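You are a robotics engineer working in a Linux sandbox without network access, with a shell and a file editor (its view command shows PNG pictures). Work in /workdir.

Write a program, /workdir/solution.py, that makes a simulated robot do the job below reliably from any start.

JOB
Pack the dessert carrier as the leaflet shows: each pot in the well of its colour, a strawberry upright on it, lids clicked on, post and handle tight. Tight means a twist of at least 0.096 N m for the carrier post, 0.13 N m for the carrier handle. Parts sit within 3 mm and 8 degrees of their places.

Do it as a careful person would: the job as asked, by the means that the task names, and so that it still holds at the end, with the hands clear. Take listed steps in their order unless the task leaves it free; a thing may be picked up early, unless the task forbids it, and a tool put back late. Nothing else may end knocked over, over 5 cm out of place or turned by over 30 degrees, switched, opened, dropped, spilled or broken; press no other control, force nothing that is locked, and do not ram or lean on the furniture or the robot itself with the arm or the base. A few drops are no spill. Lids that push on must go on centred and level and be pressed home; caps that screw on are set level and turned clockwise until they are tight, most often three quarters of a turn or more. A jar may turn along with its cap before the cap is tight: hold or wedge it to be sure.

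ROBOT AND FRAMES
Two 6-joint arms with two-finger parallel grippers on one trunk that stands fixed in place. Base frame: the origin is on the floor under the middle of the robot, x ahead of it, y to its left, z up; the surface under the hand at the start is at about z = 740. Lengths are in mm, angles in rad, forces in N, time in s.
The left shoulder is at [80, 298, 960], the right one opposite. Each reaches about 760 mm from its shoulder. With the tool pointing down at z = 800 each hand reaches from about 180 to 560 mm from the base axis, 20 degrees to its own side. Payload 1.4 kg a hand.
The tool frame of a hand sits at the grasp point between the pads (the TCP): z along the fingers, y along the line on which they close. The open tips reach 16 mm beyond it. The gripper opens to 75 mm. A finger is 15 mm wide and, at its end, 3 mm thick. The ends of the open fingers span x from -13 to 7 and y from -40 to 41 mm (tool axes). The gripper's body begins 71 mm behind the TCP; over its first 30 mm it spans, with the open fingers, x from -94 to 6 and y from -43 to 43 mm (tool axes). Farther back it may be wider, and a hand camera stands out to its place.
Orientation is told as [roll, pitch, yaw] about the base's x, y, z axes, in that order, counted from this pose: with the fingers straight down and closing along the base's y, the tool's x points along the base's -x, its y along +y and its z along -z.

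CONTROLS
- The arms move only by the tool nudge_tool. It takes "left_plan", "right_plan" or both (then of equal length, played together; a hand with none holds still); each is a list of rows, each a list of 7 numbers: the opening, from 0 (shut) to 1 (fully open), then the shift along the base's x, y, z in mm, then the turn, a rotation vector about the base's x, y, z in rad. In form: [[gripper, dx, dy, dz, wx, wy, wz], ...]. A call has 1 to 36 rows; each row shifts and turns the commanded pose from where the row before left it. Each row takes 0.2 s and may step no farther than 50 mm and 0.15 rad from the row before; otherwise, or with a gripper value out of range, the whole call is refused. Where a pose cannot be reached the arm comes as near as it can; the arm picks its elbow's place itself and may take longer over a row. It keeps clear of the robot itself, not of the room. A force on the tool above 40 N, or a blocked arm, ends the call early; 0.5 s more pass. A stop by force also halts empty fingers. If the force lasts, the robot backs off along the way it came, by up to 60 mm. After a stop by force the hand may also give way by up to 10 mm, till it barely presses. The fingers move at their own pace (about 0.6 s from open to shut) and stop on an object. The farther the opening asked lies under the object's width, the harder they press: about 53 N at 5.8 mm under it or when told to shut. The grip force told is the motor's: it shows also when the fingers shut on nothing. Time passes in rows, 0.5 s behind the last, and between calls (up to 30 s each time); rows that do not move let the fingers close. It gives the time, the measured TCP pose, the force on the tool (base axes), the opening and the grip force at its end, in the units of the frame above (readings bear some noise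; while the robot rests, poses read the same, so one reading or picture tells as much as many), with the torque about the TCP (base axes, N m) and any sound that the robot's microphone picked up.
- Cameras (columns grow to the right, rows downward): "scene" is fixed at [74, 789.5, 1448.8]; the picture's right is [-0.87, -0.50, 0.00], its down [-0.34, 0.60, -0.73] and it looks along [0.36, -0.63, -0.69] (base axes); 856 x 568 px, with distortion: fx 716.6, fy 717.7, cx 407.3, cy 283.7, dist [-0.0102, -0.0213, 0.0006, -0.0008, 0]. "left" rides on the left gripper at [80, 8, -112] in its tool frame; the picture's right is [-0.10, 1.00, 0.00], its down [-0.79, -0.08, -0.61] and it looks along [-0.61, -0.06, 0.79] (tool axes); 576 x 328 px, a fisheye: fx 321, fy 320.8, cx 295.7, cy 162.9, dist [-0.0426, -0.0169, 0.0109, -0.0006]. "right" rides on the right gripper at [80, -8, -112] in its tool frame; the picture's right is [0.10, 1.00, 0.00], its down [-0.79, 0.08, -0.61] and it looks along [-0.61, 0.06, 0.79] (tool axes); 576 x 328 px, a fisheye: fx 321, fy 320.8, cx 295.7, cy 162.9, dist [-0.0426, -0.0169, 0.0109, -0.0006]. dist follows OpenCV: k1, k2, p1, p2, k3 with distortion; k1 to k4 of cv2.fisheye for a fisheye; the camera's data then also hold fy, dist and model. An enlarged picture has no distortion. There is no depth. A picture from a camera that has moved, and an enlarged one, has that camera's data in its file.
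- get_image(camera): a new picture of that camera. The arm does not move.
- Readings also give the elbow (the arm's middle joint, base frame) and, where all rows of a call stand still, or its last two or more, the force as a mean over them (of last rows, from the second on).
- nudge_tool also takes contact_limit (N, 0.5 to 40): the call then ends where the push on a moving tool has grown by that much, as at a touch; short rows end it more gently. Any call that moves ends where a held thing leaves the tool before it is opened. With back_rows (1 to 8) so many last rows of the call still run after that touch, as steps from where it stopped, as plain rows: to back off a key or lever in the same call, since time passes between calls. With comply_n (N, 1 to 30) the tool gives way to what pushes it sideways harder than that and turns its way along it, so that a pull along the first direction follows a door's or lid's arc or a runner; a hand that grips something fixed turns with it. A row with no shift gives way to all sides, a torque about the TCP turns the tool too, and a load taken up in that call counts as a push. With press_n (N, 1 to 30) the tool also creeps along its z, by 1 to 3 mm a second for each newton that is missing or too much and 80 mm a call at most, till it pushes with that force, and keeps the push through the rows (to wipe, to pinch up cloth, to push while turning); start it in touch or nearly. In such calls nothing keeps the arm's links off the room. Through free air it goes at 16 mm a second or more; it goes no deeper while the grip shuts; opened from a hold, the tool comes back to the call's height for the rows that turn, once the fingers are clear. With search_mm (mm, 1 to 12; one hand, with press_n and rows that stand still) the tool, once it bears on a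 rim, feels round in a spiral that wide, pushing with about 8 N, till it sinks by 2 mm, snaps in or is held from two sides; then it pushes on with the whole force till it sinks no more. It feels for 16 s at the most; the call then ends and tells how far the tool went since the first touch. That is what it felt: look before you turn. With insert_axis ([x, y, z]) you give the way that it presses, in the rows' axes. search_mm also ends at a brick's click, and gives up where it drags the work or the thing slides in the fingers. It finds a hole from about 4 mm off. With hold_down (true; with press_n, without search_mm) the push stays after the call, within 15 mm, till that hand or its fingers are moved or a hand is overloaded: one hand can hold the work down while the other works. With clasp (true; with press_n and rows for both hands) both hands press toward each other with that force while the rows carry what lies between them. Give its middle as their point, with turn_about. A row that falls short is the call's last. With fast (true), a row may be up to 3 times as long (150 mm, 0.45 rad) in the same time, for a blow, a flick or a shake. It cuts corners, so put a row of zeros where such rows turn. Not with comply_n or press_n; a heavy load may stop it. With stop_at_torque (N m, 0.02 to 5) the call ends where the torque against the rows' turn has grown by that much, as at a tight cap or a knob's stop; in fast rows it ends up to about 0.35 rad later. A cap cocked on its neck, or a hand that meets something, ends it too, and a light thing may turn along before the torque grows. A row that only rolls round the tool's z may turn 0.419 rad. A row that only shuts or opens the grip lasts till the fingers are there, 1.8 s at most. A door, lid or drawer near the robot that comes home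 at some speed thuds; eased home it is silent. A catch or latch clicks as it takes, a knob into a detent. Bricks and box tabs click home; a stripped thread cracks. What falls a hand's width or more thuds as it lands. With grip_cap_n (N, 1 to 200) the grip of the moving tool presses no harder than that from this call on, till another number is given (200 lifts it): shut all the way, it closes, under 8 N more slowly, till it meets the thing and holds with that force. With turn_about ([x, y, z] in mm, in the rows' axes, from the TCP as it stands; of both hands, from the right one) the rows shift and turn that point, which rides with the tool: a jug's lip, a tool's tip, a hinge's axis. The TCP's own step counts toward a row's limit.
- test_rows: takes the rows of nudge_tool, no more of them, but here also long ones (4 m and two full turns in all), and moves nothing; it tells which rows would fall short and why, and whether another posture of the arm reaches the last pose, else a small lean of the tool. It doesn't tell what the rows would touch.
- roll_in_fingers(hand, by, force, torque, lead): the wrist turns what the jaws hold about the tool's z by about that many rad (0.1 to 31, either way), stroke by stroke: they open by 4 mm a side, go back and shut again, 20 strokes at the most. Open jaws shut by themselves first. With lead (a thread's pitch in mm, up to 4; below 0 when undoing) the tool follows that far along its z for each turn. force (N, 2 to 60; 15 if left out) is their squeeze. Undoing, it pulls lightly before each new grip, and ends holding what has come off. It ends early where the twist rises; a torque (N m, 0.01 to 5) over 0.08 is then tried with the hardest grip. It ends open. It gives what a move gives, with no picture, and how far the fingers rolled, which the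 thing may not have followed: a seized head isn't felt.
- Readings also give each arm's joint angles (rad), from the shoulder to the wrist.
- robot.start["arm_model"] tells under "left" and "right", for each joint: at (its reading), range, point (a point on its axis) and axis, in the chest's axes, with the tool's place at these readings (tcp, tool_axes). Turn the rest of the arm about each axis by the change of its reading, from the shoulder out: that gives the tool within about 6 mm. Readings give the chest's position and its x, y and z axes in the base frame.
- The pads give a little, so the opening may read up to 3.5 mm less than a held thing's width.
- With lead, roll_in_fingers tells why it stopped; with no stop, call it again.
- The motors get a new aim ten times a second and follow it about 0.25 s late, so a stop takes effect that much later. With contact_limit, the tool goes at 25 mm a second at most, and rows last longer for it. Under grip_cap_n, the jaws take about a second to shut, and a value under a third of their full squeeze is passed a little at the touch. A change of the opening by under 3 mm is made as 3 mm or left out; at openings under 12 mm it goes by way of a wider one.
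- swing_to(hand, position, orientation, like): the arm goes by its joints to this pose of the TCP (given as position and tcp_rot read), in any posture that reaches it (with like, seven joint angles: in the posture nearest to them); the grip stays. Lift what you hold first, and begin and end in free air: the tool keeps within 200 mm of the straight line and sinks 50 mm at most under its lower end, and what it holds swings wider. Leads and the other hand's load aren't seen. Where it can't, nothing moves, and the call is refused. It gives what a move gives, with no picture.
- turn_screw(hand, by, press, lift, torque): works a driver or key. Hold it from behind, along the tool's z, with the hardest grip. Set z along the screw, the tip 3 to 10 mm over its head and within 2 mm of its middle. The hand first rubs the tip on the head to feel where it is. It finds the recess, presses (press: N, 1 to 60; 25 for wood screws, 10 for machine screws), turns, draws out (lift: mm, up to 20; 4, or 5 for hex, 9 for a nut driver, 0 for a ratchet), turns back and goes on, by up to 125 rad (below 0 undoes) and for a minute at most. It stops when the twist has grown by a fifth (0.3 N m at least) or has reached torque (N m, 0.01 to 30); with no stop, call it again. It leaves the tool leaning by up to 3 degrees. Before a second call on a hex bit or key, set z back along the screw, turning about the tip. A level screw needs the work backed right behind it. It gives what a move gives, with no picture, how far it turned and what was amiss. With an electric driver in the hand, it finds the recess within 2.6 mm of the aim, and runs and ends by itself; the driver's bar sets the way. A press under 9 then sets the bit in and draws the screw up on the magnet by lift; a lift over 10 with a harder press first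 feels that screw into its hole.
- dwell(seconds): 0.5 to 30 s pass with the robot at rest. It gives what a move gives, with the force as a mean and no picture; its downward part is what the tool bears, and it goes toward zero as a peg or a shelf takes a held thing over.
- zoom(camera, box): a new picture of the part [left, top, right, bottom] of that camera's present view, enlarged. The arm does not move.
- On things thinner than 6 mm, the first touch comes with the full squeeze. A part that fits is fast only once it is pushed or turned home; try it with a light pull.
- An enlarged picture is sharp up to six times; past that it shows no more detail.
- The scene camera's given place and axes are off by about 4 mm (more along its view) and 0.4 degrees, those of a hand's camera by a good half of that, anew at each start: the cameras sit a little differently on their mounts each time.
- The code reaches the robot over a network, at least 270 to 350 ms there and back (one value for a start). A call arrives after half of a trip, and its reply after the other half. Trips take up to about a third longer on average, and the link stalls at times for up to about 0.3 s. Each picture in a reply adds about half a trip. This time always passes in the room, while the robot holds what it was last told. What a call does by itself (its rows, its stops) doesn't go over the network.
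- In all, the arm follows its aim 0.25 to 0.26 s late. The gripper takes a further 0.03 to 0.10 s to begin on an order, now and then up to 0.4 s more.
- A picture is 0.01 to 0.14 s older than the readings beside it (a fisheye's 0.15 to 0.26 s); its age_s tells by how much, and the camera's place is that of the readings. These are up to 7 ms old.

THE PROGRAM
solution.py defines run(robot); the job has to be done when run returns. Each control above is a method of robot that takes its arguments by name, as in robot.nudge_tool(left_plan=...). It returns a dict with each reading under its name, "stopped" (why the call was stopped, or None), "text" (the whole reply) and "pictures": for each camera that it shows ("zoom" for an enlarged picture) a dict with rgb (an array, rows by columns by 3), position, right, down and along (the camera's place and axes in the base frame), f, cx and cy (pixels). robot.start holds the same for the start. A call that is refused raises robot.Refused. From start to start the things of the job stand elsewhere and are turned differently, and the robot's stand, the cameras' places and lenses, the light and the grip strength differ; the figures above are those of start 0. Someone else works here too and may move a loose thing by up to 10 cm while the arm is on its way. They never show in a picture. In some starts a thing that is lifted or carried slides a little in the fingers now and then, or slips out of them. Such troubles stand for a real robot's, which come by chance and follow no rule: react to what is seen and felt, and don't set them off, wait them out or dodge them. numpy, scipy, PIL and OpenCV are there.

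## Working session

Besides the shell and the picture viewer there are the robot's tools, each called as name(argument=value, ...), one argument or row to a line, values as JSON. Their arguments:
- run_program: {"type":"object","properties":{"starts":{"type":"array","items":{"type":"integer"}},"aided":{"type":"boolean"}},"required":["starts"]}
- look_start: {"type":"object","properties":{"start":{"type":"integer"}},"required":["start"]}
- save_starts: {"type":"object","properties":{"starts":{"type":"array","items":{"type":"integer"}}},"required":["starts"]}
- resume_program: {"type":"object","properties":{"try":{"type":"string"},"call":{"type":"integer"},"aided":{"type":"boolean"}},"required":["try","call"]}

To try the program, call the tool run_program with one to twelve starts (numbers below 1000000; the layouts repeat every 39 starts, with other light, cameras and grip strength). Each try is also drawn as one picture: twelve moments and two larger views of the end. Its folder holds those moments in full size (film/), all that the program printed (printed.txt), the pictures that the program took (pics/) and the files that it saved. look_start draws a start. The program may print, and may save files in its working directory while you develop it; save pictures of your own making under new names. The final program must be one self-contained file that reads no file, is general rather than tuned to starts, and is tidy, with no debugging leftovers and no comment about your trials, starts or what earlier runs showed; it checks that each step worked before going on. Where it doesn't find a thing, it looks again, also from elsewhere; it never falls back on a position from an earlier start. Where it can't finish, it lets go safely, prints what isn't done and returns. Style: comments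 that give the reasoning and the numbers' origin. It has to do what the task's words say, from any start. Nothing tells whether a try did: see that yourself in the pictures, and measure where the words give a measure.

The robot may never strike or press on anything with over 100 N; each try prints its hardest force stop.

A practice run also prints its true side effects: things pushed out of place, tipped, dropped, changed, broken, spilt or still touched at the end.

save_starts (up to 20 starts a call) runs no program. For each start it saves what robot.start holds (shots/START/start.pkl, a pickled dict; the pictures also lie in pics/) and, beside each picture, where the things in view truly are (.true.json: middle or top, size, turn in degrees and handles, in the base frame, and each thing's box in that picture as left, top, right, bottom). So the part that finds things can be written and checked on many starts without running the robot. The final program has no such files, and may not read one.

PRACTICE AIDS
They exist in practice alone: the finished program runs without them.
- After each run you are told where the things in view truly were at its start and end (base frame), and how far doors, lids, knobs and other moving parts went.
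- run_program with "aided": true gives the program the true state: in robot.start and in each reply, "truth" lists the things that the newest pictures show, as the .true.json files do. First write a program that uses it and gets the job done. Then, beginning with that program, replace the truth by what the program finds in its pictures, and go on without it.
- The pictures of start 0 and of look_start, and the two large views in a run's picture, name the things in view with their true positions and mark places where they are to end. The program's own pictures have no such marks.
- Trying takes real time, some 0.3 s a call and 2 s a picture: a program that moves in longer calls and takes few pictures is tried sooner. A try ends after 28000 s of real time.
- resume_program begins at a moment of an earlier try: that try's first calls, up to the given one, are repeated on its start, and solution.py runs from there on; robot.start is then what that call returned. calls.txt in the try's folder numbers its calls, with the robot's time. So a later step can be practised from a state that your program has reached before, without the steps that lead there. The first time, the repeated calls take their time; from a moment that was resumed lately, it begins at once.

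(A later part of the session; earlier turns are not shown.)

run_program(
  starts=[294,281,283,288,292,293,296,297,300,302],
  aided=true,
)

```text
start 294: the program ran to its end; ended at 2073 s after 901 calls; force stops 0; side effects: none; picture: runs/039_start294/film.png
truly, at the start (base frame, mm): carrier base middle [466.0, 91.0, 754.0], turned 3.0 degrees; strawberry fluff pot middle [503.0, 384.0, 770.0], turned -93.0 degrees; small strawberry middle [245.0, 557.0, 755.0], turned 123.0 degrees; lemon fluff pot middle [403.0, 302.0, 770.0], turned 154.0 degrees; small strawberry middle [372.0, 227.0, 755.0], turned -91.0 degrees; chocolate fluff pot middle [222.0, 165.0, 770.0], turned -170.0 degrees; small strawberry middle [599.0, 405.0, 755.0], turned -177.0 degrees; blueberry fluff pot middle [523.0, 518.0, 770.0], turned 74.0 degrees; small strawberry middle [402.0, 441.0, 755.0], turned 62.0 degrees; cool pack middle [367.0, 584.0, 774.0], turned 141.0 degrees; keeper disc middle [505.0, -154.0, 749.0], turned -92.0 degrees; dome lid middle [285.0, -70.0, 759.0], turned -95.0 degrees; dome lid middle [321.0, -191.0, 759.0], turned -87.0 degrees; dome lid middle [544.0, -325.0, 759.0], turned 162.0 degrees; dome lid middle [282.0, 40.0, 759.0], turned -133.0 degrees; carrier post middle [246.0, -297.0, 808.0], turned -88.0 degrees
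truly, at the end (base frame, mm): carrier base middle [416.0, 44.0, 754.0], turned 3.0 degrees; strawberry fluff pot middle [372.0, -7.0, 785.0], turned -60.0 degrees; small strawberry middle [372.0, -7.0, 822.0], turned 113.0 degrees; lemon fluff pot middle [466.0, -1.0, 785.0], turned 148.0 degrees; small strawberry middle [467.0, -2.0, 822.0], turned -64.0 degrees; blueberry fluff pot middle [366.0, 88.0, 785.0], turned 7.0 degrees; small strawberry middle [366.0, 88.0, 822.0], turned 1.0 degrees; cool pack middle [415.0, 44.0, 789.0], turned 64.0 degrees; keeper disc middle [416.0, 43.0, 855.0], turned -39.0 degrees; dome lid middle [366.0, 88.0, 826.0], turned -32.0 degrees; dome lid middle [466.0, -1.0, 826.0], turned -14.0 degrees; dome lid middle [372.0, -7.0, 826.0], turned -154.0 degrees; carrier handle middle [416.0, 44.0, 886.0], turned -1.0 degrees; fruit slate middle [244.0, 375.0, 743.0], turned -90.0 degrees; drying board middle [316.0, -295.0, 750.0], turned -88.0 degrees
The carrier is packed.
real 1844 cpu 111 calls 902 MB 276

start 281: the program ran to its end; ended at 2096 s after 945 calls; force stops 0; side effects: none; picture: runs/039_start281/film.png
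truly, at the start (base frame, mm): carrier base middle [375.0, -35.0, 754.0], turned -55.0 degrees; strawberry fluff pot middle [319.0, 392.0, 770.0], turned 106.0 degrees; small strawberry middle [405.0, 167.0, 755.0], turned 113.0 degrees; lemon fluff pot middle [532.0, 290.0, 770.0], turned -57.0 degrees; small strawberry middle [331.0, 208.0, 761.0], turned -43.0 degrees; chocolate fluff pot middle [530.0, 202.0, 770.0], turned 109.0 degrees; small strawberry middle [406.0, 347.0, 755.0], turned 98.0 degrees; blueberry fluff pot middle [566.0, 83.0, 770.0], turned -14.0 degrees; small strawberry middle [240.0, 144.0, 755.0], turned 15.0 degrees; cool pack middle [466.0, 431.0, 774.0], turned -56.0 degrees; keeper disc middle [560.0, -286.0, 749.0], turned -91.0 degrees; dome lid middle [241.0, -230.0, 759.0], turned 107.0 degrees; dome lid middle [282.0, -340.0, 759.0], turned -97.0 degrees; dome lid middle [380.0, -216.0, 759.0], turned -90.0 degrees; dome lid middle [405.0, -320.0, 759.0], turned 50.0 degrees; carrier post middle [358.0, -481.0, 808.0], turned -71.0 degrees
truly, at the end (base frame, mm): carrier base middle [375.0, -35.0, 754.0], turned -55.0 degrees; strawberry fluff pot middle [309.0, -24.0, 785.0], turned 52.0 degrees; small strawberry middle [440.0, -48.0, 822.0], turned 51.0 degrees; lemon fluff pot middle [364.0, -101.0, 785.0], turned -109.0 degrees; chocolate fluff pot middle [440.0, -46.0, 785.0], turned 75.0 degrees; small strawberry middle [309.0, -25.0, 822.0], turned 4.0 degrees; blueberry fluff pot middle [386.0, 31.0, 785.0], turned -79.0 degrees; small strawberry middle [367.0, -100.0, 822.0], turned 21.0 degrees; cool pack middle [374.0, -35.0, 789.0], turned -120.0 degrees; keeper disc middle [374.0, -36.0, 855.0], turned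 -56.0 degrees; dome lid middle [440.0, -46.0, 826.0], turned -179.0 degrees; dome lid middle [386.0, 31.0, 826.0], turned -19.0 degrees; dome lid middle [364.0, -101.0, 826.0], turned -36.0 degrees; dome lid middle [309.0, -24.0, 826.0], turned 55.0 degrees; carrier handle middle [375.0, -35.0, 886.0], turned 108.0 degrees; drying board middle [424.0, -457.0, 750.0], turned -71.0 degrees
T 556 the right arm did not get to its goal
T 665 the handle has not caught its thread
The carrier is packed.
real 1900 cpu 120 calls 946 MB 324

start 283: the program ran to its end; ended at 3941 s after 1674 calls; force stops 0; side effects: none; picture: runs/039_start283/film.png
truly, at the start (base frame, mm): carrier base middle [294.0, 18.0, 754.0], turned -149.0 degrees; strawberry fluff pot middle [510.0, -44.0, 770.0], turned 32.0 degrees; small strawberry middle [418.0, 344.0, 755.0], turned -140.0 degrees; lemon fluff pot middle [553.0, 351.0, 770.0], turned 82.0 degrees; small strawberry middle [493.0, 163.0, 755.0], turned -47.0 degrees; chocolate fluff pot middle [338.0, 303.0, 770.0], turned 53.0 degrees; small strawberry middle [484.0, 438.0, 755.0], turned 79.0 degrees; blueberry fluff pot middle [474.0, 53.0, 770.0], turned 21.0 degrees; small strawberry middle [444.0, 212.0, 755.0], turned -91.0 degrees; cool pack middle [290.0, 464.0, 774.0], turned -175.0 degrees; keeper disc middle [540.0, -196.0, 749.0], turned -90.0 degrees; dome lid middle [230.0, -242.0, 759.0], turned -133.0 degrees; dome lid middle [234.0, -496.0, 759.0], turned 47.0 degrees; dome lid middle [374.0, -254.0, 759.0], turned -80.0 degrees; dome lid middle [507.0, -416.0, 759.0], turned 99.0 degrees; carrier post middle [244.0, -370.0, 808.0], turned -90.0 degrees
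truly, at the end (base frame, mm): carrier base middle [294.0, 18.0, 754.0], turned -149.0 degrees; strawberry fluff pot middle [310.0, 82.0, 785.0], turned 53.0 degrees; small strawberry middle [311.0, 82.0, 822.0], turned -168.0 degrees; lemon fluff pot middle [229.0, 34.0, 785.0], turned 56.0 degrees; small strawberry middle [277.0, -46.0, 822.0], turned -12.0 degrees; chocolate fluff pot middle [277.0, -46.0, 785.0], turned -16.0 degrees; small strawberry middle [359.0, 1.0, 822.0], turned -55.0 degrees; blueberry fluff pot middle [358.0, 1.0, 785.0], turned 13.0 degrees; small strawberry middle [229.0, 33.0, 822.0], turned -159.0 degrees; cool pack middle [293.0, 19.0, 789.0], turned 96.0 degrees; keeper disc middle [540.0, -196.0, 749.0], turned -90.0 degrees; dome lid middle [358.0, 1.0, 826.0], turned -22.0 degrees; dome lid middle [406.0, -68.0, 759.0], turned 134.0 degrees; dome lid middle [229.0, 34.0, 826.0], turned -80.0 degrees; dome lid middle [310.0, 82.0, 826.0], turned 150.0 degrees; carrier post middle [294.0, 18.0, 816.0], turned 113.0 degrees
T 236 the left arm did not get to its goal
T 562 the lid does not click on
T 644 the right arm did not get to its goal
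T 854 no lid is to be seen
T 1036 no lid is to be seen
T 1304 no lid is to be seen
T 1486 no lid is to be seen
T 1674 no lid is to be seen
Stopped because no lid is to be seen. Not done: click a lid onto the brown pot; put the keeper disc on; put the handle on; tighten the handle; draw the hands back.
real 3123 cpu 390 calls 1675 MB 366

start 288: the program ran to its end; ended at 2377 s after 1065 calls; force stops 0; side effects: none; picture: runs/039_start288/film.png
truly, at the start (base frame, mm): carrier base middle [423.0, -72.0, 754.0], turned 82.0 degrees; strawberry fluff pot middle [503.0, 103.0, 770.0], turned -4.0 degrees; small strawberry middle [371.0, 372.0, 755.0], turned 0.0 degrees; lemon fluff pot middle [523.0, 329.0, 770.0], turned -65.0 degrees; small strawberry middle [508.0, 181.0, 755.0], turned 10.0 degrees; chocolate fluff pot middle [607.0, 54.0, 770.0], turned 41.0 degrees; small strawberry middle [424.0, 73.0, 755.0], turned 32.0 degrees; blueberry fluff pot middle [602.0, 158.0, 770.0], turned -108.0 degrees; small strawberry middle [728.0, 178.0, 755.0], turned -48.0 degrees; cool pack middle [553.0, 451.0, 774.0], turned -156.0 degrees; keeper disc middle [655.0, -263.0, 749.0], turned -100.0 degrees; dome lid middle [483.0, -250.0, 759.0], turned -106.0 degrees; dome lid middle [394.0, -229.0, 759.0], turned -94.0 degrees; dome lid middle [668.0, -91.0, 759.0], turned 96.0 degrees; dome lid middle [590.0, -416.0, 759.0], turned -16.0 degrees; carrier post middle [365.0, -361.0, 808.0], turned -90.0 degrees
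truly, at the end (base frame, mm): carrier base middle [423.0, -72.0, 754.0], turned 82.0 degrees; strawberry fluff pot middle [463.0, -125.0, 785.0], turned -23.0 degrees; small strawberry middle [462.0, -124.0, 822.0], turned 32.0 degrees; lemon fluff pot middle [475.0, -32.0, 785.0], turned -53.0 degrees; small strawberry middle [370.0, -112.0, 822.0], turned -20.0 degrees; chocolate fluff pot middle [382.0, -19.0, 785.0], turned 53.0 degrees; small strawberry middle [473.0, -31.0, 822.0], turned -48.0 degrees; blueberry fluff pot middle [369.0, -112.0, 785.0], turned -87.0 degrees; small strawberry middle [382.0, -19.0, 822.0], turned 154.0 degrees; cool pack middle [422.0, -72.0, 789.0], turned 134.0 degrees; keeper disc middle [422.0, -72.0, 855.0], turned -69.0 degrees; dome lid middle [475.0, -32.0, 826.0], turned -131.0 degrees; dome lid middle [463.0, -125.0, 826.0], turned -12.0 degrees; dome lid middle [382.0, -19.0, 826.0], turned 48.0 degrees; dome lid middle [369.0, -112.0, 826.0], turned 26.0 degrees; carrier handle middle [423.0, -72.0, 886.0], turned 82.0 degrees
T 373 the strawberry is not well in its place
The carrier is packed.
real 2187 cpu 137 calls 1066 MB 297

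start 292: the program ran to its end; ended at 1711 s after 824 calls; force stops 0; side effects: none; picture: runs/039_start292/film.png
truly, at the start (base frame, mm): carrier base middle [399.0, 39.0, 754.0], turned -7.0 degrees; strawberry fluff pot middle [352.0, 234.0, 770.0], turned 64.0 degrees; small strawberry middle [249.0, 105.0, 755.0], turned -82.0 degrees; lemon fluff pot middle [452.0, 315.0, 770.0], turned 33.0 degrees; small strawberry middle [190.0, 187.0, 755.0], turned -163.0 degrees; chocolate fluff pot middle [443.0, 198.0, 770.0], turned -98.0 degrees; small strawberry middle [217.0, -28.0, 755.0], turned 152.0 degrees; blueberry fluff pot middle [335.0, 460.0, 770.0], turned 43.0 degrees; small strawberry middle [566.0, 375.0, 755.0], turned -44.0 degrees; cool pack middle [334.0, 341.0, 774.0], turned -178.0 degrees; keeper disc middle [495.0, -170.0, 749.0], turned -90.0 degrees; dome lid middle [236.0, -123.0, 759.0], turned -102.0 degrees; dome lid middle [231.0, -217.0, 759.0], turned 5.0 degrees; dome lid middle [329.0, -127.0, 759.0], turned -90.0 degrees; dome lid middle [334.0, -221.0, 759.0], turned -80.0 degrees; carrier post middle [255.0, -309.0, 808.0], turned -90.0 degrees
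truly, at the end (base frame, mm): carrier base middle [399.0, 39.0, 754.0], turned -7.0 degrees; strawberry fluff pot middle [346.0, -2.0, 785.0], turned 116.0 degrees; small strawberry middle [441.0, -12.0, 822.0], turned -27.0 degrees; lemon fluff pot middle [440.0, -13.0, 785.0], turned 13.0 degrees; small strawberry middle [190.0, 187.0, 755.0], turned -163.0 degrees; chocolate fluff pot middle [452.0, 80.0, 785.0], turned 155.0 degrees; small strawberry middle [359.0, 91.0, 822.0], turned -138.0 degrees; blueberry fluff pot middle [358.0, 92.0, 785.0], turned -34.0 degrees; small strawberry middle [347.0, -2.0, 822.0], turned -38.0 degrees; cool pack middle [399.0, 39.0, 789.0], turned 125.0 degrees; keeper disc middle [495.0, -170.0, 749.0], turned -90.0 degrees; dome lid middle [236.0, -123.0, 759.0], turned -102.0 degrees; dome lid middle [231.0, -217.0, 759.0], turned 5.0 degrees; dome lid middle [329.0, -127.0, 759.0], turned -90.0 degrees; dome lid middle [334.0, -221.0, 759.0], turned -80.0 degrees; carrier post middle [399.0, 39.0, 816.0], turned 6.0 degrees
T 459 the strawberry could not be picked up
T 550 the strawberry could not be picked up
T 641 the strawberry could not be picked up
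T 732 the strawberry could not be picked up
T 823 the strawberry could not be picked up
Stopped because the strawberry could not be picked up. Not done: put a strawberry on the brown pot; click a lid onto the yellow pot; click a lid onto the pink pot; click a lid onto the purple pot; click a lid onto the brown pot; put the keeper disc on; put the handle on; tighten the handle; draw the hands back.
real 1449 cpu 180 calls 825 MB 307

start 293: the program ran to its end; ended at 2003 s after 913 calls; force stops 0; side effects: none; picture: runs/039_start293/film.png
truly, at the start (base frame, mm): carrier base middle [513.0, 102.0, 754.0], turned 170.0 degrees; strawberry fluff pot middle [503.0, 381.0, 770.0], turned -51.0 degrees; small strawberry middle [330.0, 180.0, 755.0], turned 125.0 degrees; lemon fluff pot middle [503.0, 271.0, 770.0], turned 26.0 degrees; small strawberry middle [286.0, 448.0, 755.0], turned -101.0 degrees; chocolate fluff pot middle [608.0, 271.0, 770.0], turned -171.0 degrees; small strawberry middle [408.0, 473.0, 755.0], turned 72.0 degrees; blueberry fluff pot middle [607.0, 499.0, 770.0], turned -9.0 degrees; small strawberry middle [338.0, 518.0, 755.0], turned -7.0 degrees; cool pack middle [511.0, 485.0, 774.0], turned -92.0 degrees; keeper disc middle [634.0, -256.0, 749.0], turned -3.0 degrees; dome lid middle [318.0, -71.0, 759.0], turned -171.0 degrees; dome lid middle [332.0, -238.0, 759.0], turned -95.0 degrees; dome lid middle [423.0, -118.0, 759.0], turned 171.0 degrees; dome lid middle [433.0, -217.0, 759.0], turned -85.0 degrees; carrier post middle [314.0, -368.0, 808.0], turned -80.0 degrees
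truly, at the end (base frame, mm): carrier base middle [427.0, 56.0, 754.0], turned 169.0 degrees; strawberry fluff pot middle [482.0, 94.0, 785.0], turned -61.0 degrees; small strawberry middle [373.0, 19.0, 822.0], turned -179.0 degrees; lemon fluff pot middle [389.0, 111.0, 785.0], turned -25.0 degrees; chocolate fluff pot middle [372.0, 18.0, 785.0], turned -152.0 degrees; blueberry fluff pot middle [464.0, 0.0, 785.0], turned -70.0 degrees; small strawberry middle [466.0, 0.0, 822.0], turned -44.0 degrees; cool pack middle [426.0, 56.0, 789.0], turned -151.0 degrees; keeper disc middle [427.0, 56.0, 855.0], turned 35.0 degrees; dome lid middle [389.0, 111.0, 826.0], turned -161.0 degrees; dome lid middle [372.0, 18.0, 826.0], turned -66.0 degrees; dome lid middle [464.0, 0.0, 826.0], turned -7.0 degrees; carrier handle middle [427.0, 56.0, 886.0], turned 20.0 degrees; fruit slate middle [344.0, 325.0, 743.0], turned -90.0 degrees; drying board middle [383.0, -356.0, 750.0], turned -81.0 degrees
The carrier is packed.
real 1782 cpu 109 calls 914 MB 274

start 296: the program ran to its end; ended at 1741 s after 776 calls; force stops 0; side effects: none; picture: runs/039_start296/film.png
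truly, at the start (base frame, mm): carrier base middle [326.0, 66.0, 754.0], turned 109.0 degrees; strawberry fluff pot middle [432.0, 336.0, 770.0], turned -47.0 degrees; small strawberry middle [439.0, 501.0, 755.0], turned -112.0 degrees; lemon fluff pot middle [520.0, 318.0, 770.0], turned -106.0 degrees; small strawberry middle [430.0, 242.0, 755.0], turned -165.0 degrees; chocolate fluff pot middle [508.0, 214.0, 770.0], turned -130.0 degrees; small strawberry middle [551.0, 108.0, 755.0], turned -69.0 degrees; blueberry fluff pot middle [335.0, 295.0, 770.0], turned 12.0 degrees; small strawberry middle [219.0, 225.0, 761.0], turned 39.0 degrees; cool pack middle [257.0, 495.0, 774.0], turned 95.0 degrees; keeper disc middle [510.0, -179.0, 749.0], turned -90.0 degrees; dome lid middle [260.0, -150.0, 759.0], turned 173.0 degrees; dome lid middle [454.0, -457.0, 759.0], turned 2.0 degrees; dome lid middle [345.0, -122.0, 759.0], turned 11.0 degrees; dome lid middle [544.0, 29.0, 759.0], turned 145.0 degrees; carrier post middle [331.0, -317.0, 808.0], turned -88.0 degrees
truly, at the end (base frame, mm): carrier base middle [326.0, 67.0, 754.0], turned 109.0 degrees; strawberry fluff pot middle [386.0, 38.0, 785.0], turned -107.0 degrees; small strawberry middle [386.0, 38.0, 822.0], turned 78.0 degrees; chocolate fluff pot middle [266.0, 96.0, 785.0], turned -151.0 degrees; blueberry fluff pot middle [297.0, 6.0, 785.0], turned 52.0 degrees; small strawberry middle [297.0, 7.0, 822.0], turned -27.0 degrees; cool pack middle [326.0, 67.0, 789.0], turned -6.0 degrees; keeper disc middle [325.0, 66.0, 855.0], turned -54.0 degrees; dome lid middle [297.0, 6.0, 826.0], turned 80.0 degrees; dome lid middle [386.0, 38.0, 826.0], turned -9.0 degrees; dome lid middle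 [266.0, 96.0, 826.0], turned 136.0 degrees; carrier handle middle [326.0, 67.0, 886.0], turned -164.0 degrees; fruit slate middle [244.0, 324.0, 743.0], turned -90.0 degrees; drying board middle [401.0, -315.0, 750.0], turned -88.0 degrees
The carrier is packed.
real 1573 cpu 104 calls 777 MB 282

start 297: the program ran to its end; ended at 1797 s after 827 calls; force stops 0; side effects: none; picture: runs/039_start297/film.png
truly, at the start (base frame, mm): carrier base middle [415.0, 141.0, 754.0], turned -89.0 degrees; strawberry fluff pot middle [574.0, 191.0, 770.0], turned 52.0 degrees; small strawberry middle [431.0, 607.0, 755.0], turned -88.0 degrees; lemon fluff pot middle [478.0, 473.0, 770.0], turned -29.0 degrees; small strawberry middle [400.0, 284.0, 755.0], turned 131.0 degrees; chocolate fluff pot middle [263.0, 164.0, 770.0], turned 47.0 degrees; small strawberry middle [604.0, 480.0, 755.0], turned 143.0 degrees; blueberry fluff pot middle [398.0, 361.0, 770.0], turned -57.0 degrees; small strawberry middle [253.0, 263.0, 755.0], turned -144.0 degrees; cool pack middle [613.0, 290.0, 774.0], turned 19.0 degrees; keeper disc middle [539.0, -76.0, 749.0], turned -76.0 degrees; dome lid middle [300.0, -7.0, 759.0], turned 177.0 degrees; dome lid middle [280.0, -119.0, 759.0], turned -94.0 degrees; dome lid middle [381.0, -17.0, 759.0], turned -94.0 degrees; dome lid middle [388.0, -120.0, 759.0], turned -81.0 degrees; carrier post middle [287.0, -252.0, 808.0], turned -96.0 degrees
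truly, at the end (base frame, mm): carrier base middle [414.0, 141.0, 754.0], turned -89.0 degrees; strawberry fluff pot middle [366.0, 188.0, 785.0], turned 23.0 degrees; small strawberry middle [368.0, 188.0, 822.0], turned -176.0 degrees; lemon fluff pot middle [368.0, 93.0, 785.0], turned -8.0 degrees; small strawberry middle [368.0, 93.0, 822.0], turned 100.0 degrees; chocolate fluff pot middle [462.0, 95.0, 785.0], turned 87.0 degrees; small strawberry middle [461.0, 94.0, 822.0], turned 172.0 degrees; blueberry fluff pot middle [461.0, 189.0, 785.0], turned -57.0 degrees; cool pack middle [414.0, 141.0, 789.0], turned 0.0 degrees; keeper disc middle [414.0, 140.0, 855.0], turned -47.0 degrees; dome lid middle [366.0, 188.0, 826.0], turned -173.0 degrees; dome lid middle [461.0, 189.0, 826.0], turned -134.0 degrees; dome lid middle [368.0, 93.0, 826.0], turned -83.0 degrees; dome lid middle [462.0, 95.0, 826.0], turned -29.0 degrees; carrier handle middle [414.0, 141.0, 886.0], turned 22.0 degrees; fruit slate middle [294.0, 425.0, 743.0], turned -90.0 degrees
The carrier is packed.
real 1661 cpu 105 calls 828 MB 278

start 300: the program ran to its end; ended at 1428 s after 572 calls; force stops 0; side effects: fc post on the floor; picture: runs/039_start300/film.png
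truly, at the start (base frame, mm): carrier base middle [517.0, 18.0, 754.0], turned 179.0 degrees; strawberry fluff pot middle [710.0, 435.0, 770.0], turned 12.0 degrees; small strawberry middle [416.0, 498.0, 755.0], turned 8.0 degrees; lemon fluff pot middle [551.0, 503.0, 770.0], turned -54.0 degrees; small strawberry middle [332.0, 430.0, 755.0], turned 105.0 degrees; chocolate fluff pot middle [680.0, 126.0, 770.0], turned 136.0 degrees; small strawberry middle [381.0, 87.0, 755.0], turned -84.0 degrees; blueberry fluff pot middle [623.0, 247.0, 770.0], turned -168.0 degrees; small strawberry middle [525.0, 155.0, 755.0], turned -104.0 degrees; cool pack middle [487.0, 315.0, 774.0], turned 81.0 degrees; keeper disc middle [644.0, -187.0, 749.0], turned -84.0 degrees; dome lid middle [352.0, -101.0, 759.0], turned -88.0 degrees; dome lid middle [486.0, -139.0, 759.0], turned -86.0 degrees; dome lid middle [345.0, 17.0, 759.0], turned -10.0 degrees; dome lid middle [489.0, -244.0, 759.0], turned -88.0 degrees; carrier post middle [417.0, -343.0, 808.0], turned -105.0 degrees
truly, at the end (base frame, mm): carrier base middle [406.0, 7.0, 754.0], turned 179.0 degrees; strawberry fluff pot middle [710.0, 435.0, 770.0], turned 12.0 degrees; small strawberry middle [416.0, 498.0, 755.0], turned 8.0 degrees; lemon fluff pot middle [551.0, 503.0, 770.0], turned -54.0 degrees; small strawberry middle [332.0, 430.0, 755.0], turned 105.0 degrees; chocolate fluff pot middle [458.0, 391.0, 770.0], turned 145.0 degrees; small strawberry middle [414.0, 155.0, 755.0], turned -74.0 degrees; blueberry fluff pot middle [623.0, 247.0, 770.0], turned -168.0 degrees; small strawberry middle [525.0, 155.0, 755.0], turned -104.0 degrees; cool pack middle [487.0, 315.0, 774.0], turned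 81.0 degrees; keeper disc middle [644.0, -187.0, 749.0], turned -84.0 degrees; dome lid middle [461.0, 222.0, 759.0], turned -49.0 degrees; dome lid middle [486.0, -139.0, 759.0], turned -86.0 degrees; dome lid middle [345.0, 165.0, 759.0], turned 10.0 degrees; dome lid middle [489.0, -244.0, 759.0], turned -88.0 degrees; carrier post middle [243.0, -398.0, 60.0], turned -133.0 degrees
T 138 the right arm did not get to its goal
T 235 the fallen post could not be stood up
T 331 the fallen post could not be stood up
T 477 the fallen post could not be stood up
T 572 the fallen post could not be stood up
Stopped because the fallen post could not be stood up. Not done: put the post on; tighten the post; put the cool pack over the post; put the yellow pot in its well; put the pink pot in its well; put the purple pot in its well; put the brown pot in its well; put a strawberry on the yellow pot; put a strawberry on the pink pot; put a strawberry on the purple pot; put a strawberry on the brown pot; click a lid onto the yellow pot; click a lid onto the pink pot; click a lid onto the purple pot; click a lid onto the brown pot; put the keeper disc on; put the handle on; tighten the handle; draw the hands back.
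real 1333 cpu 282 calls 573 MB 425

start 302: the program ran to its end; ended at 2086 s after 929 calls; force stops 0; side effects: none; picture: runs/039_start302/film.png
truly, at the start (base frame, mm): carrier base middle [461.0, -16.0, 754.0], turned -3.0 degrees; strawberry fluff pot middle [694.0, 216.0, 770.0], turned -179.0 degrees; small strawberry middle [598.0, 161.0, 755.0], turned 163.0 degrees; lemon fluff pot middle [456.0, 154.0, 770.0], turned -152.0 degrees; small strawberry middle [317.0, -72.0, 755.0], turned 108.0 degrees; chocolate fluff pot middle [643.0, 1.0, 770.0], turned 42.0 degrees; small strawberry middle [618.0, 285.0, 755.0], turned -75.0 degrees; blueberry fluff pot middle [431.0, 425.0, 770.0], turned -154.0 degrees; small strawberry middle [520.0, 346.0, 755.0], turned -5.0 degrees; cool pack middle [433.0, 260.0, 774.0], turned 167.0 degrees; keeper disc middle [579.0, -237.0, 749.0], turned -4.0 degrees; dome lid middle [416.0, -195.0, 759.0], turned 177.0 degrees; dome lid middle [352.0, -295.0, 759.0], turned -102.0 degrees; dome lid middle [319.0, -196.0, 759.0], turned -88.0 degrees; dome lid middle [685.0, -420.0, 759.0], turned 96.0 degrees; carrier post middle [340.0, -400.0, 808.0], turned -107.0 degrees
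truly, at the end (base frame, mm): carrier base middle [448.0, -40.0, 754.0], turned -3.0 degrees; strawberry fluff pot middle [398.0, -84.0, 785.0], turned -143.0 degrees; small strawberry middle [404.0, 9.0, 822.0], turned 131.0 degrees; lemon fluff pot middle [492.0, -89.0, 785.0], turned -166.0 degrees; small strawberry middle [492.0, -90.0, 822.0], turned 26.0 degrees; chocolate fluff pot middle [498.0, 4.0, 785.0], turned -12.0 degrees; small strawberry middle [500.0, 4.0, 822.0], turned -137.0 degrees; blueberry fluff pot middle [403.0, 10.0, 785.0], turned 143.0 degrees; small strawberry middle [398.0, -84.0, 822.0], turned -47.0 degrees; cool pack middle [448.0, -40.0, 789.0], turned 124.0 degrees; keeper disc middle [448.0, -40.0, 855.0], turned 9.0 degrees; dome lid middle [403.0, 10.0, 826.0], turned 148.0 degrees; dome lid middle [398.0, -84.0, 826.0], turned -65.0 degrees; dome lid middle [492.0, -89.0, 826.0], turned -11.0 degrees; dome lid middle [498.0, 4.0, 826.0], turned 133.0 degrees; carrier handle middle [448.0, -40.0, 886.0], turned 57.0 degrees
The carrier is packed.
real 1887 cpu 112 calls 930 MB 281
```

```bash
cd /workdir && ls src && wc -l src/*.py && cat runs/039_start283/printed.txt | tail -30
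```

```text
a_geom.py
b_vision.py
c_arm.py
d_things.py
e_world.py
f_hands.py
g_job.py
h_run.py
    86 src/a_geom.py
   288 src/b_vision.py
   409 src/c_arm.py
   221 src/d_things.py
   380 src/e_world.py
   674 src/f_hands.py
   347 src/g_job.py
    75 src/h_run.py
  2480 total
T 236 the left arm did not get to its goal
T 562 the lid does not click on
T 644 the right arm did not get to its goal
T 854 no lid is to be seen
T 1036 no lid is to be seen
T 1304 no lid is to be seen
T 1486 no lid is to be seen
T 1674 no lid is to be seen
Stopped because no lid is to be seen. Not done: click a lid onto the brown pot; put the keeper disc on; put the handle on; tighten the handle; draw the hands back.
real 3123 cpu 390 calls 1675 MB 366
```

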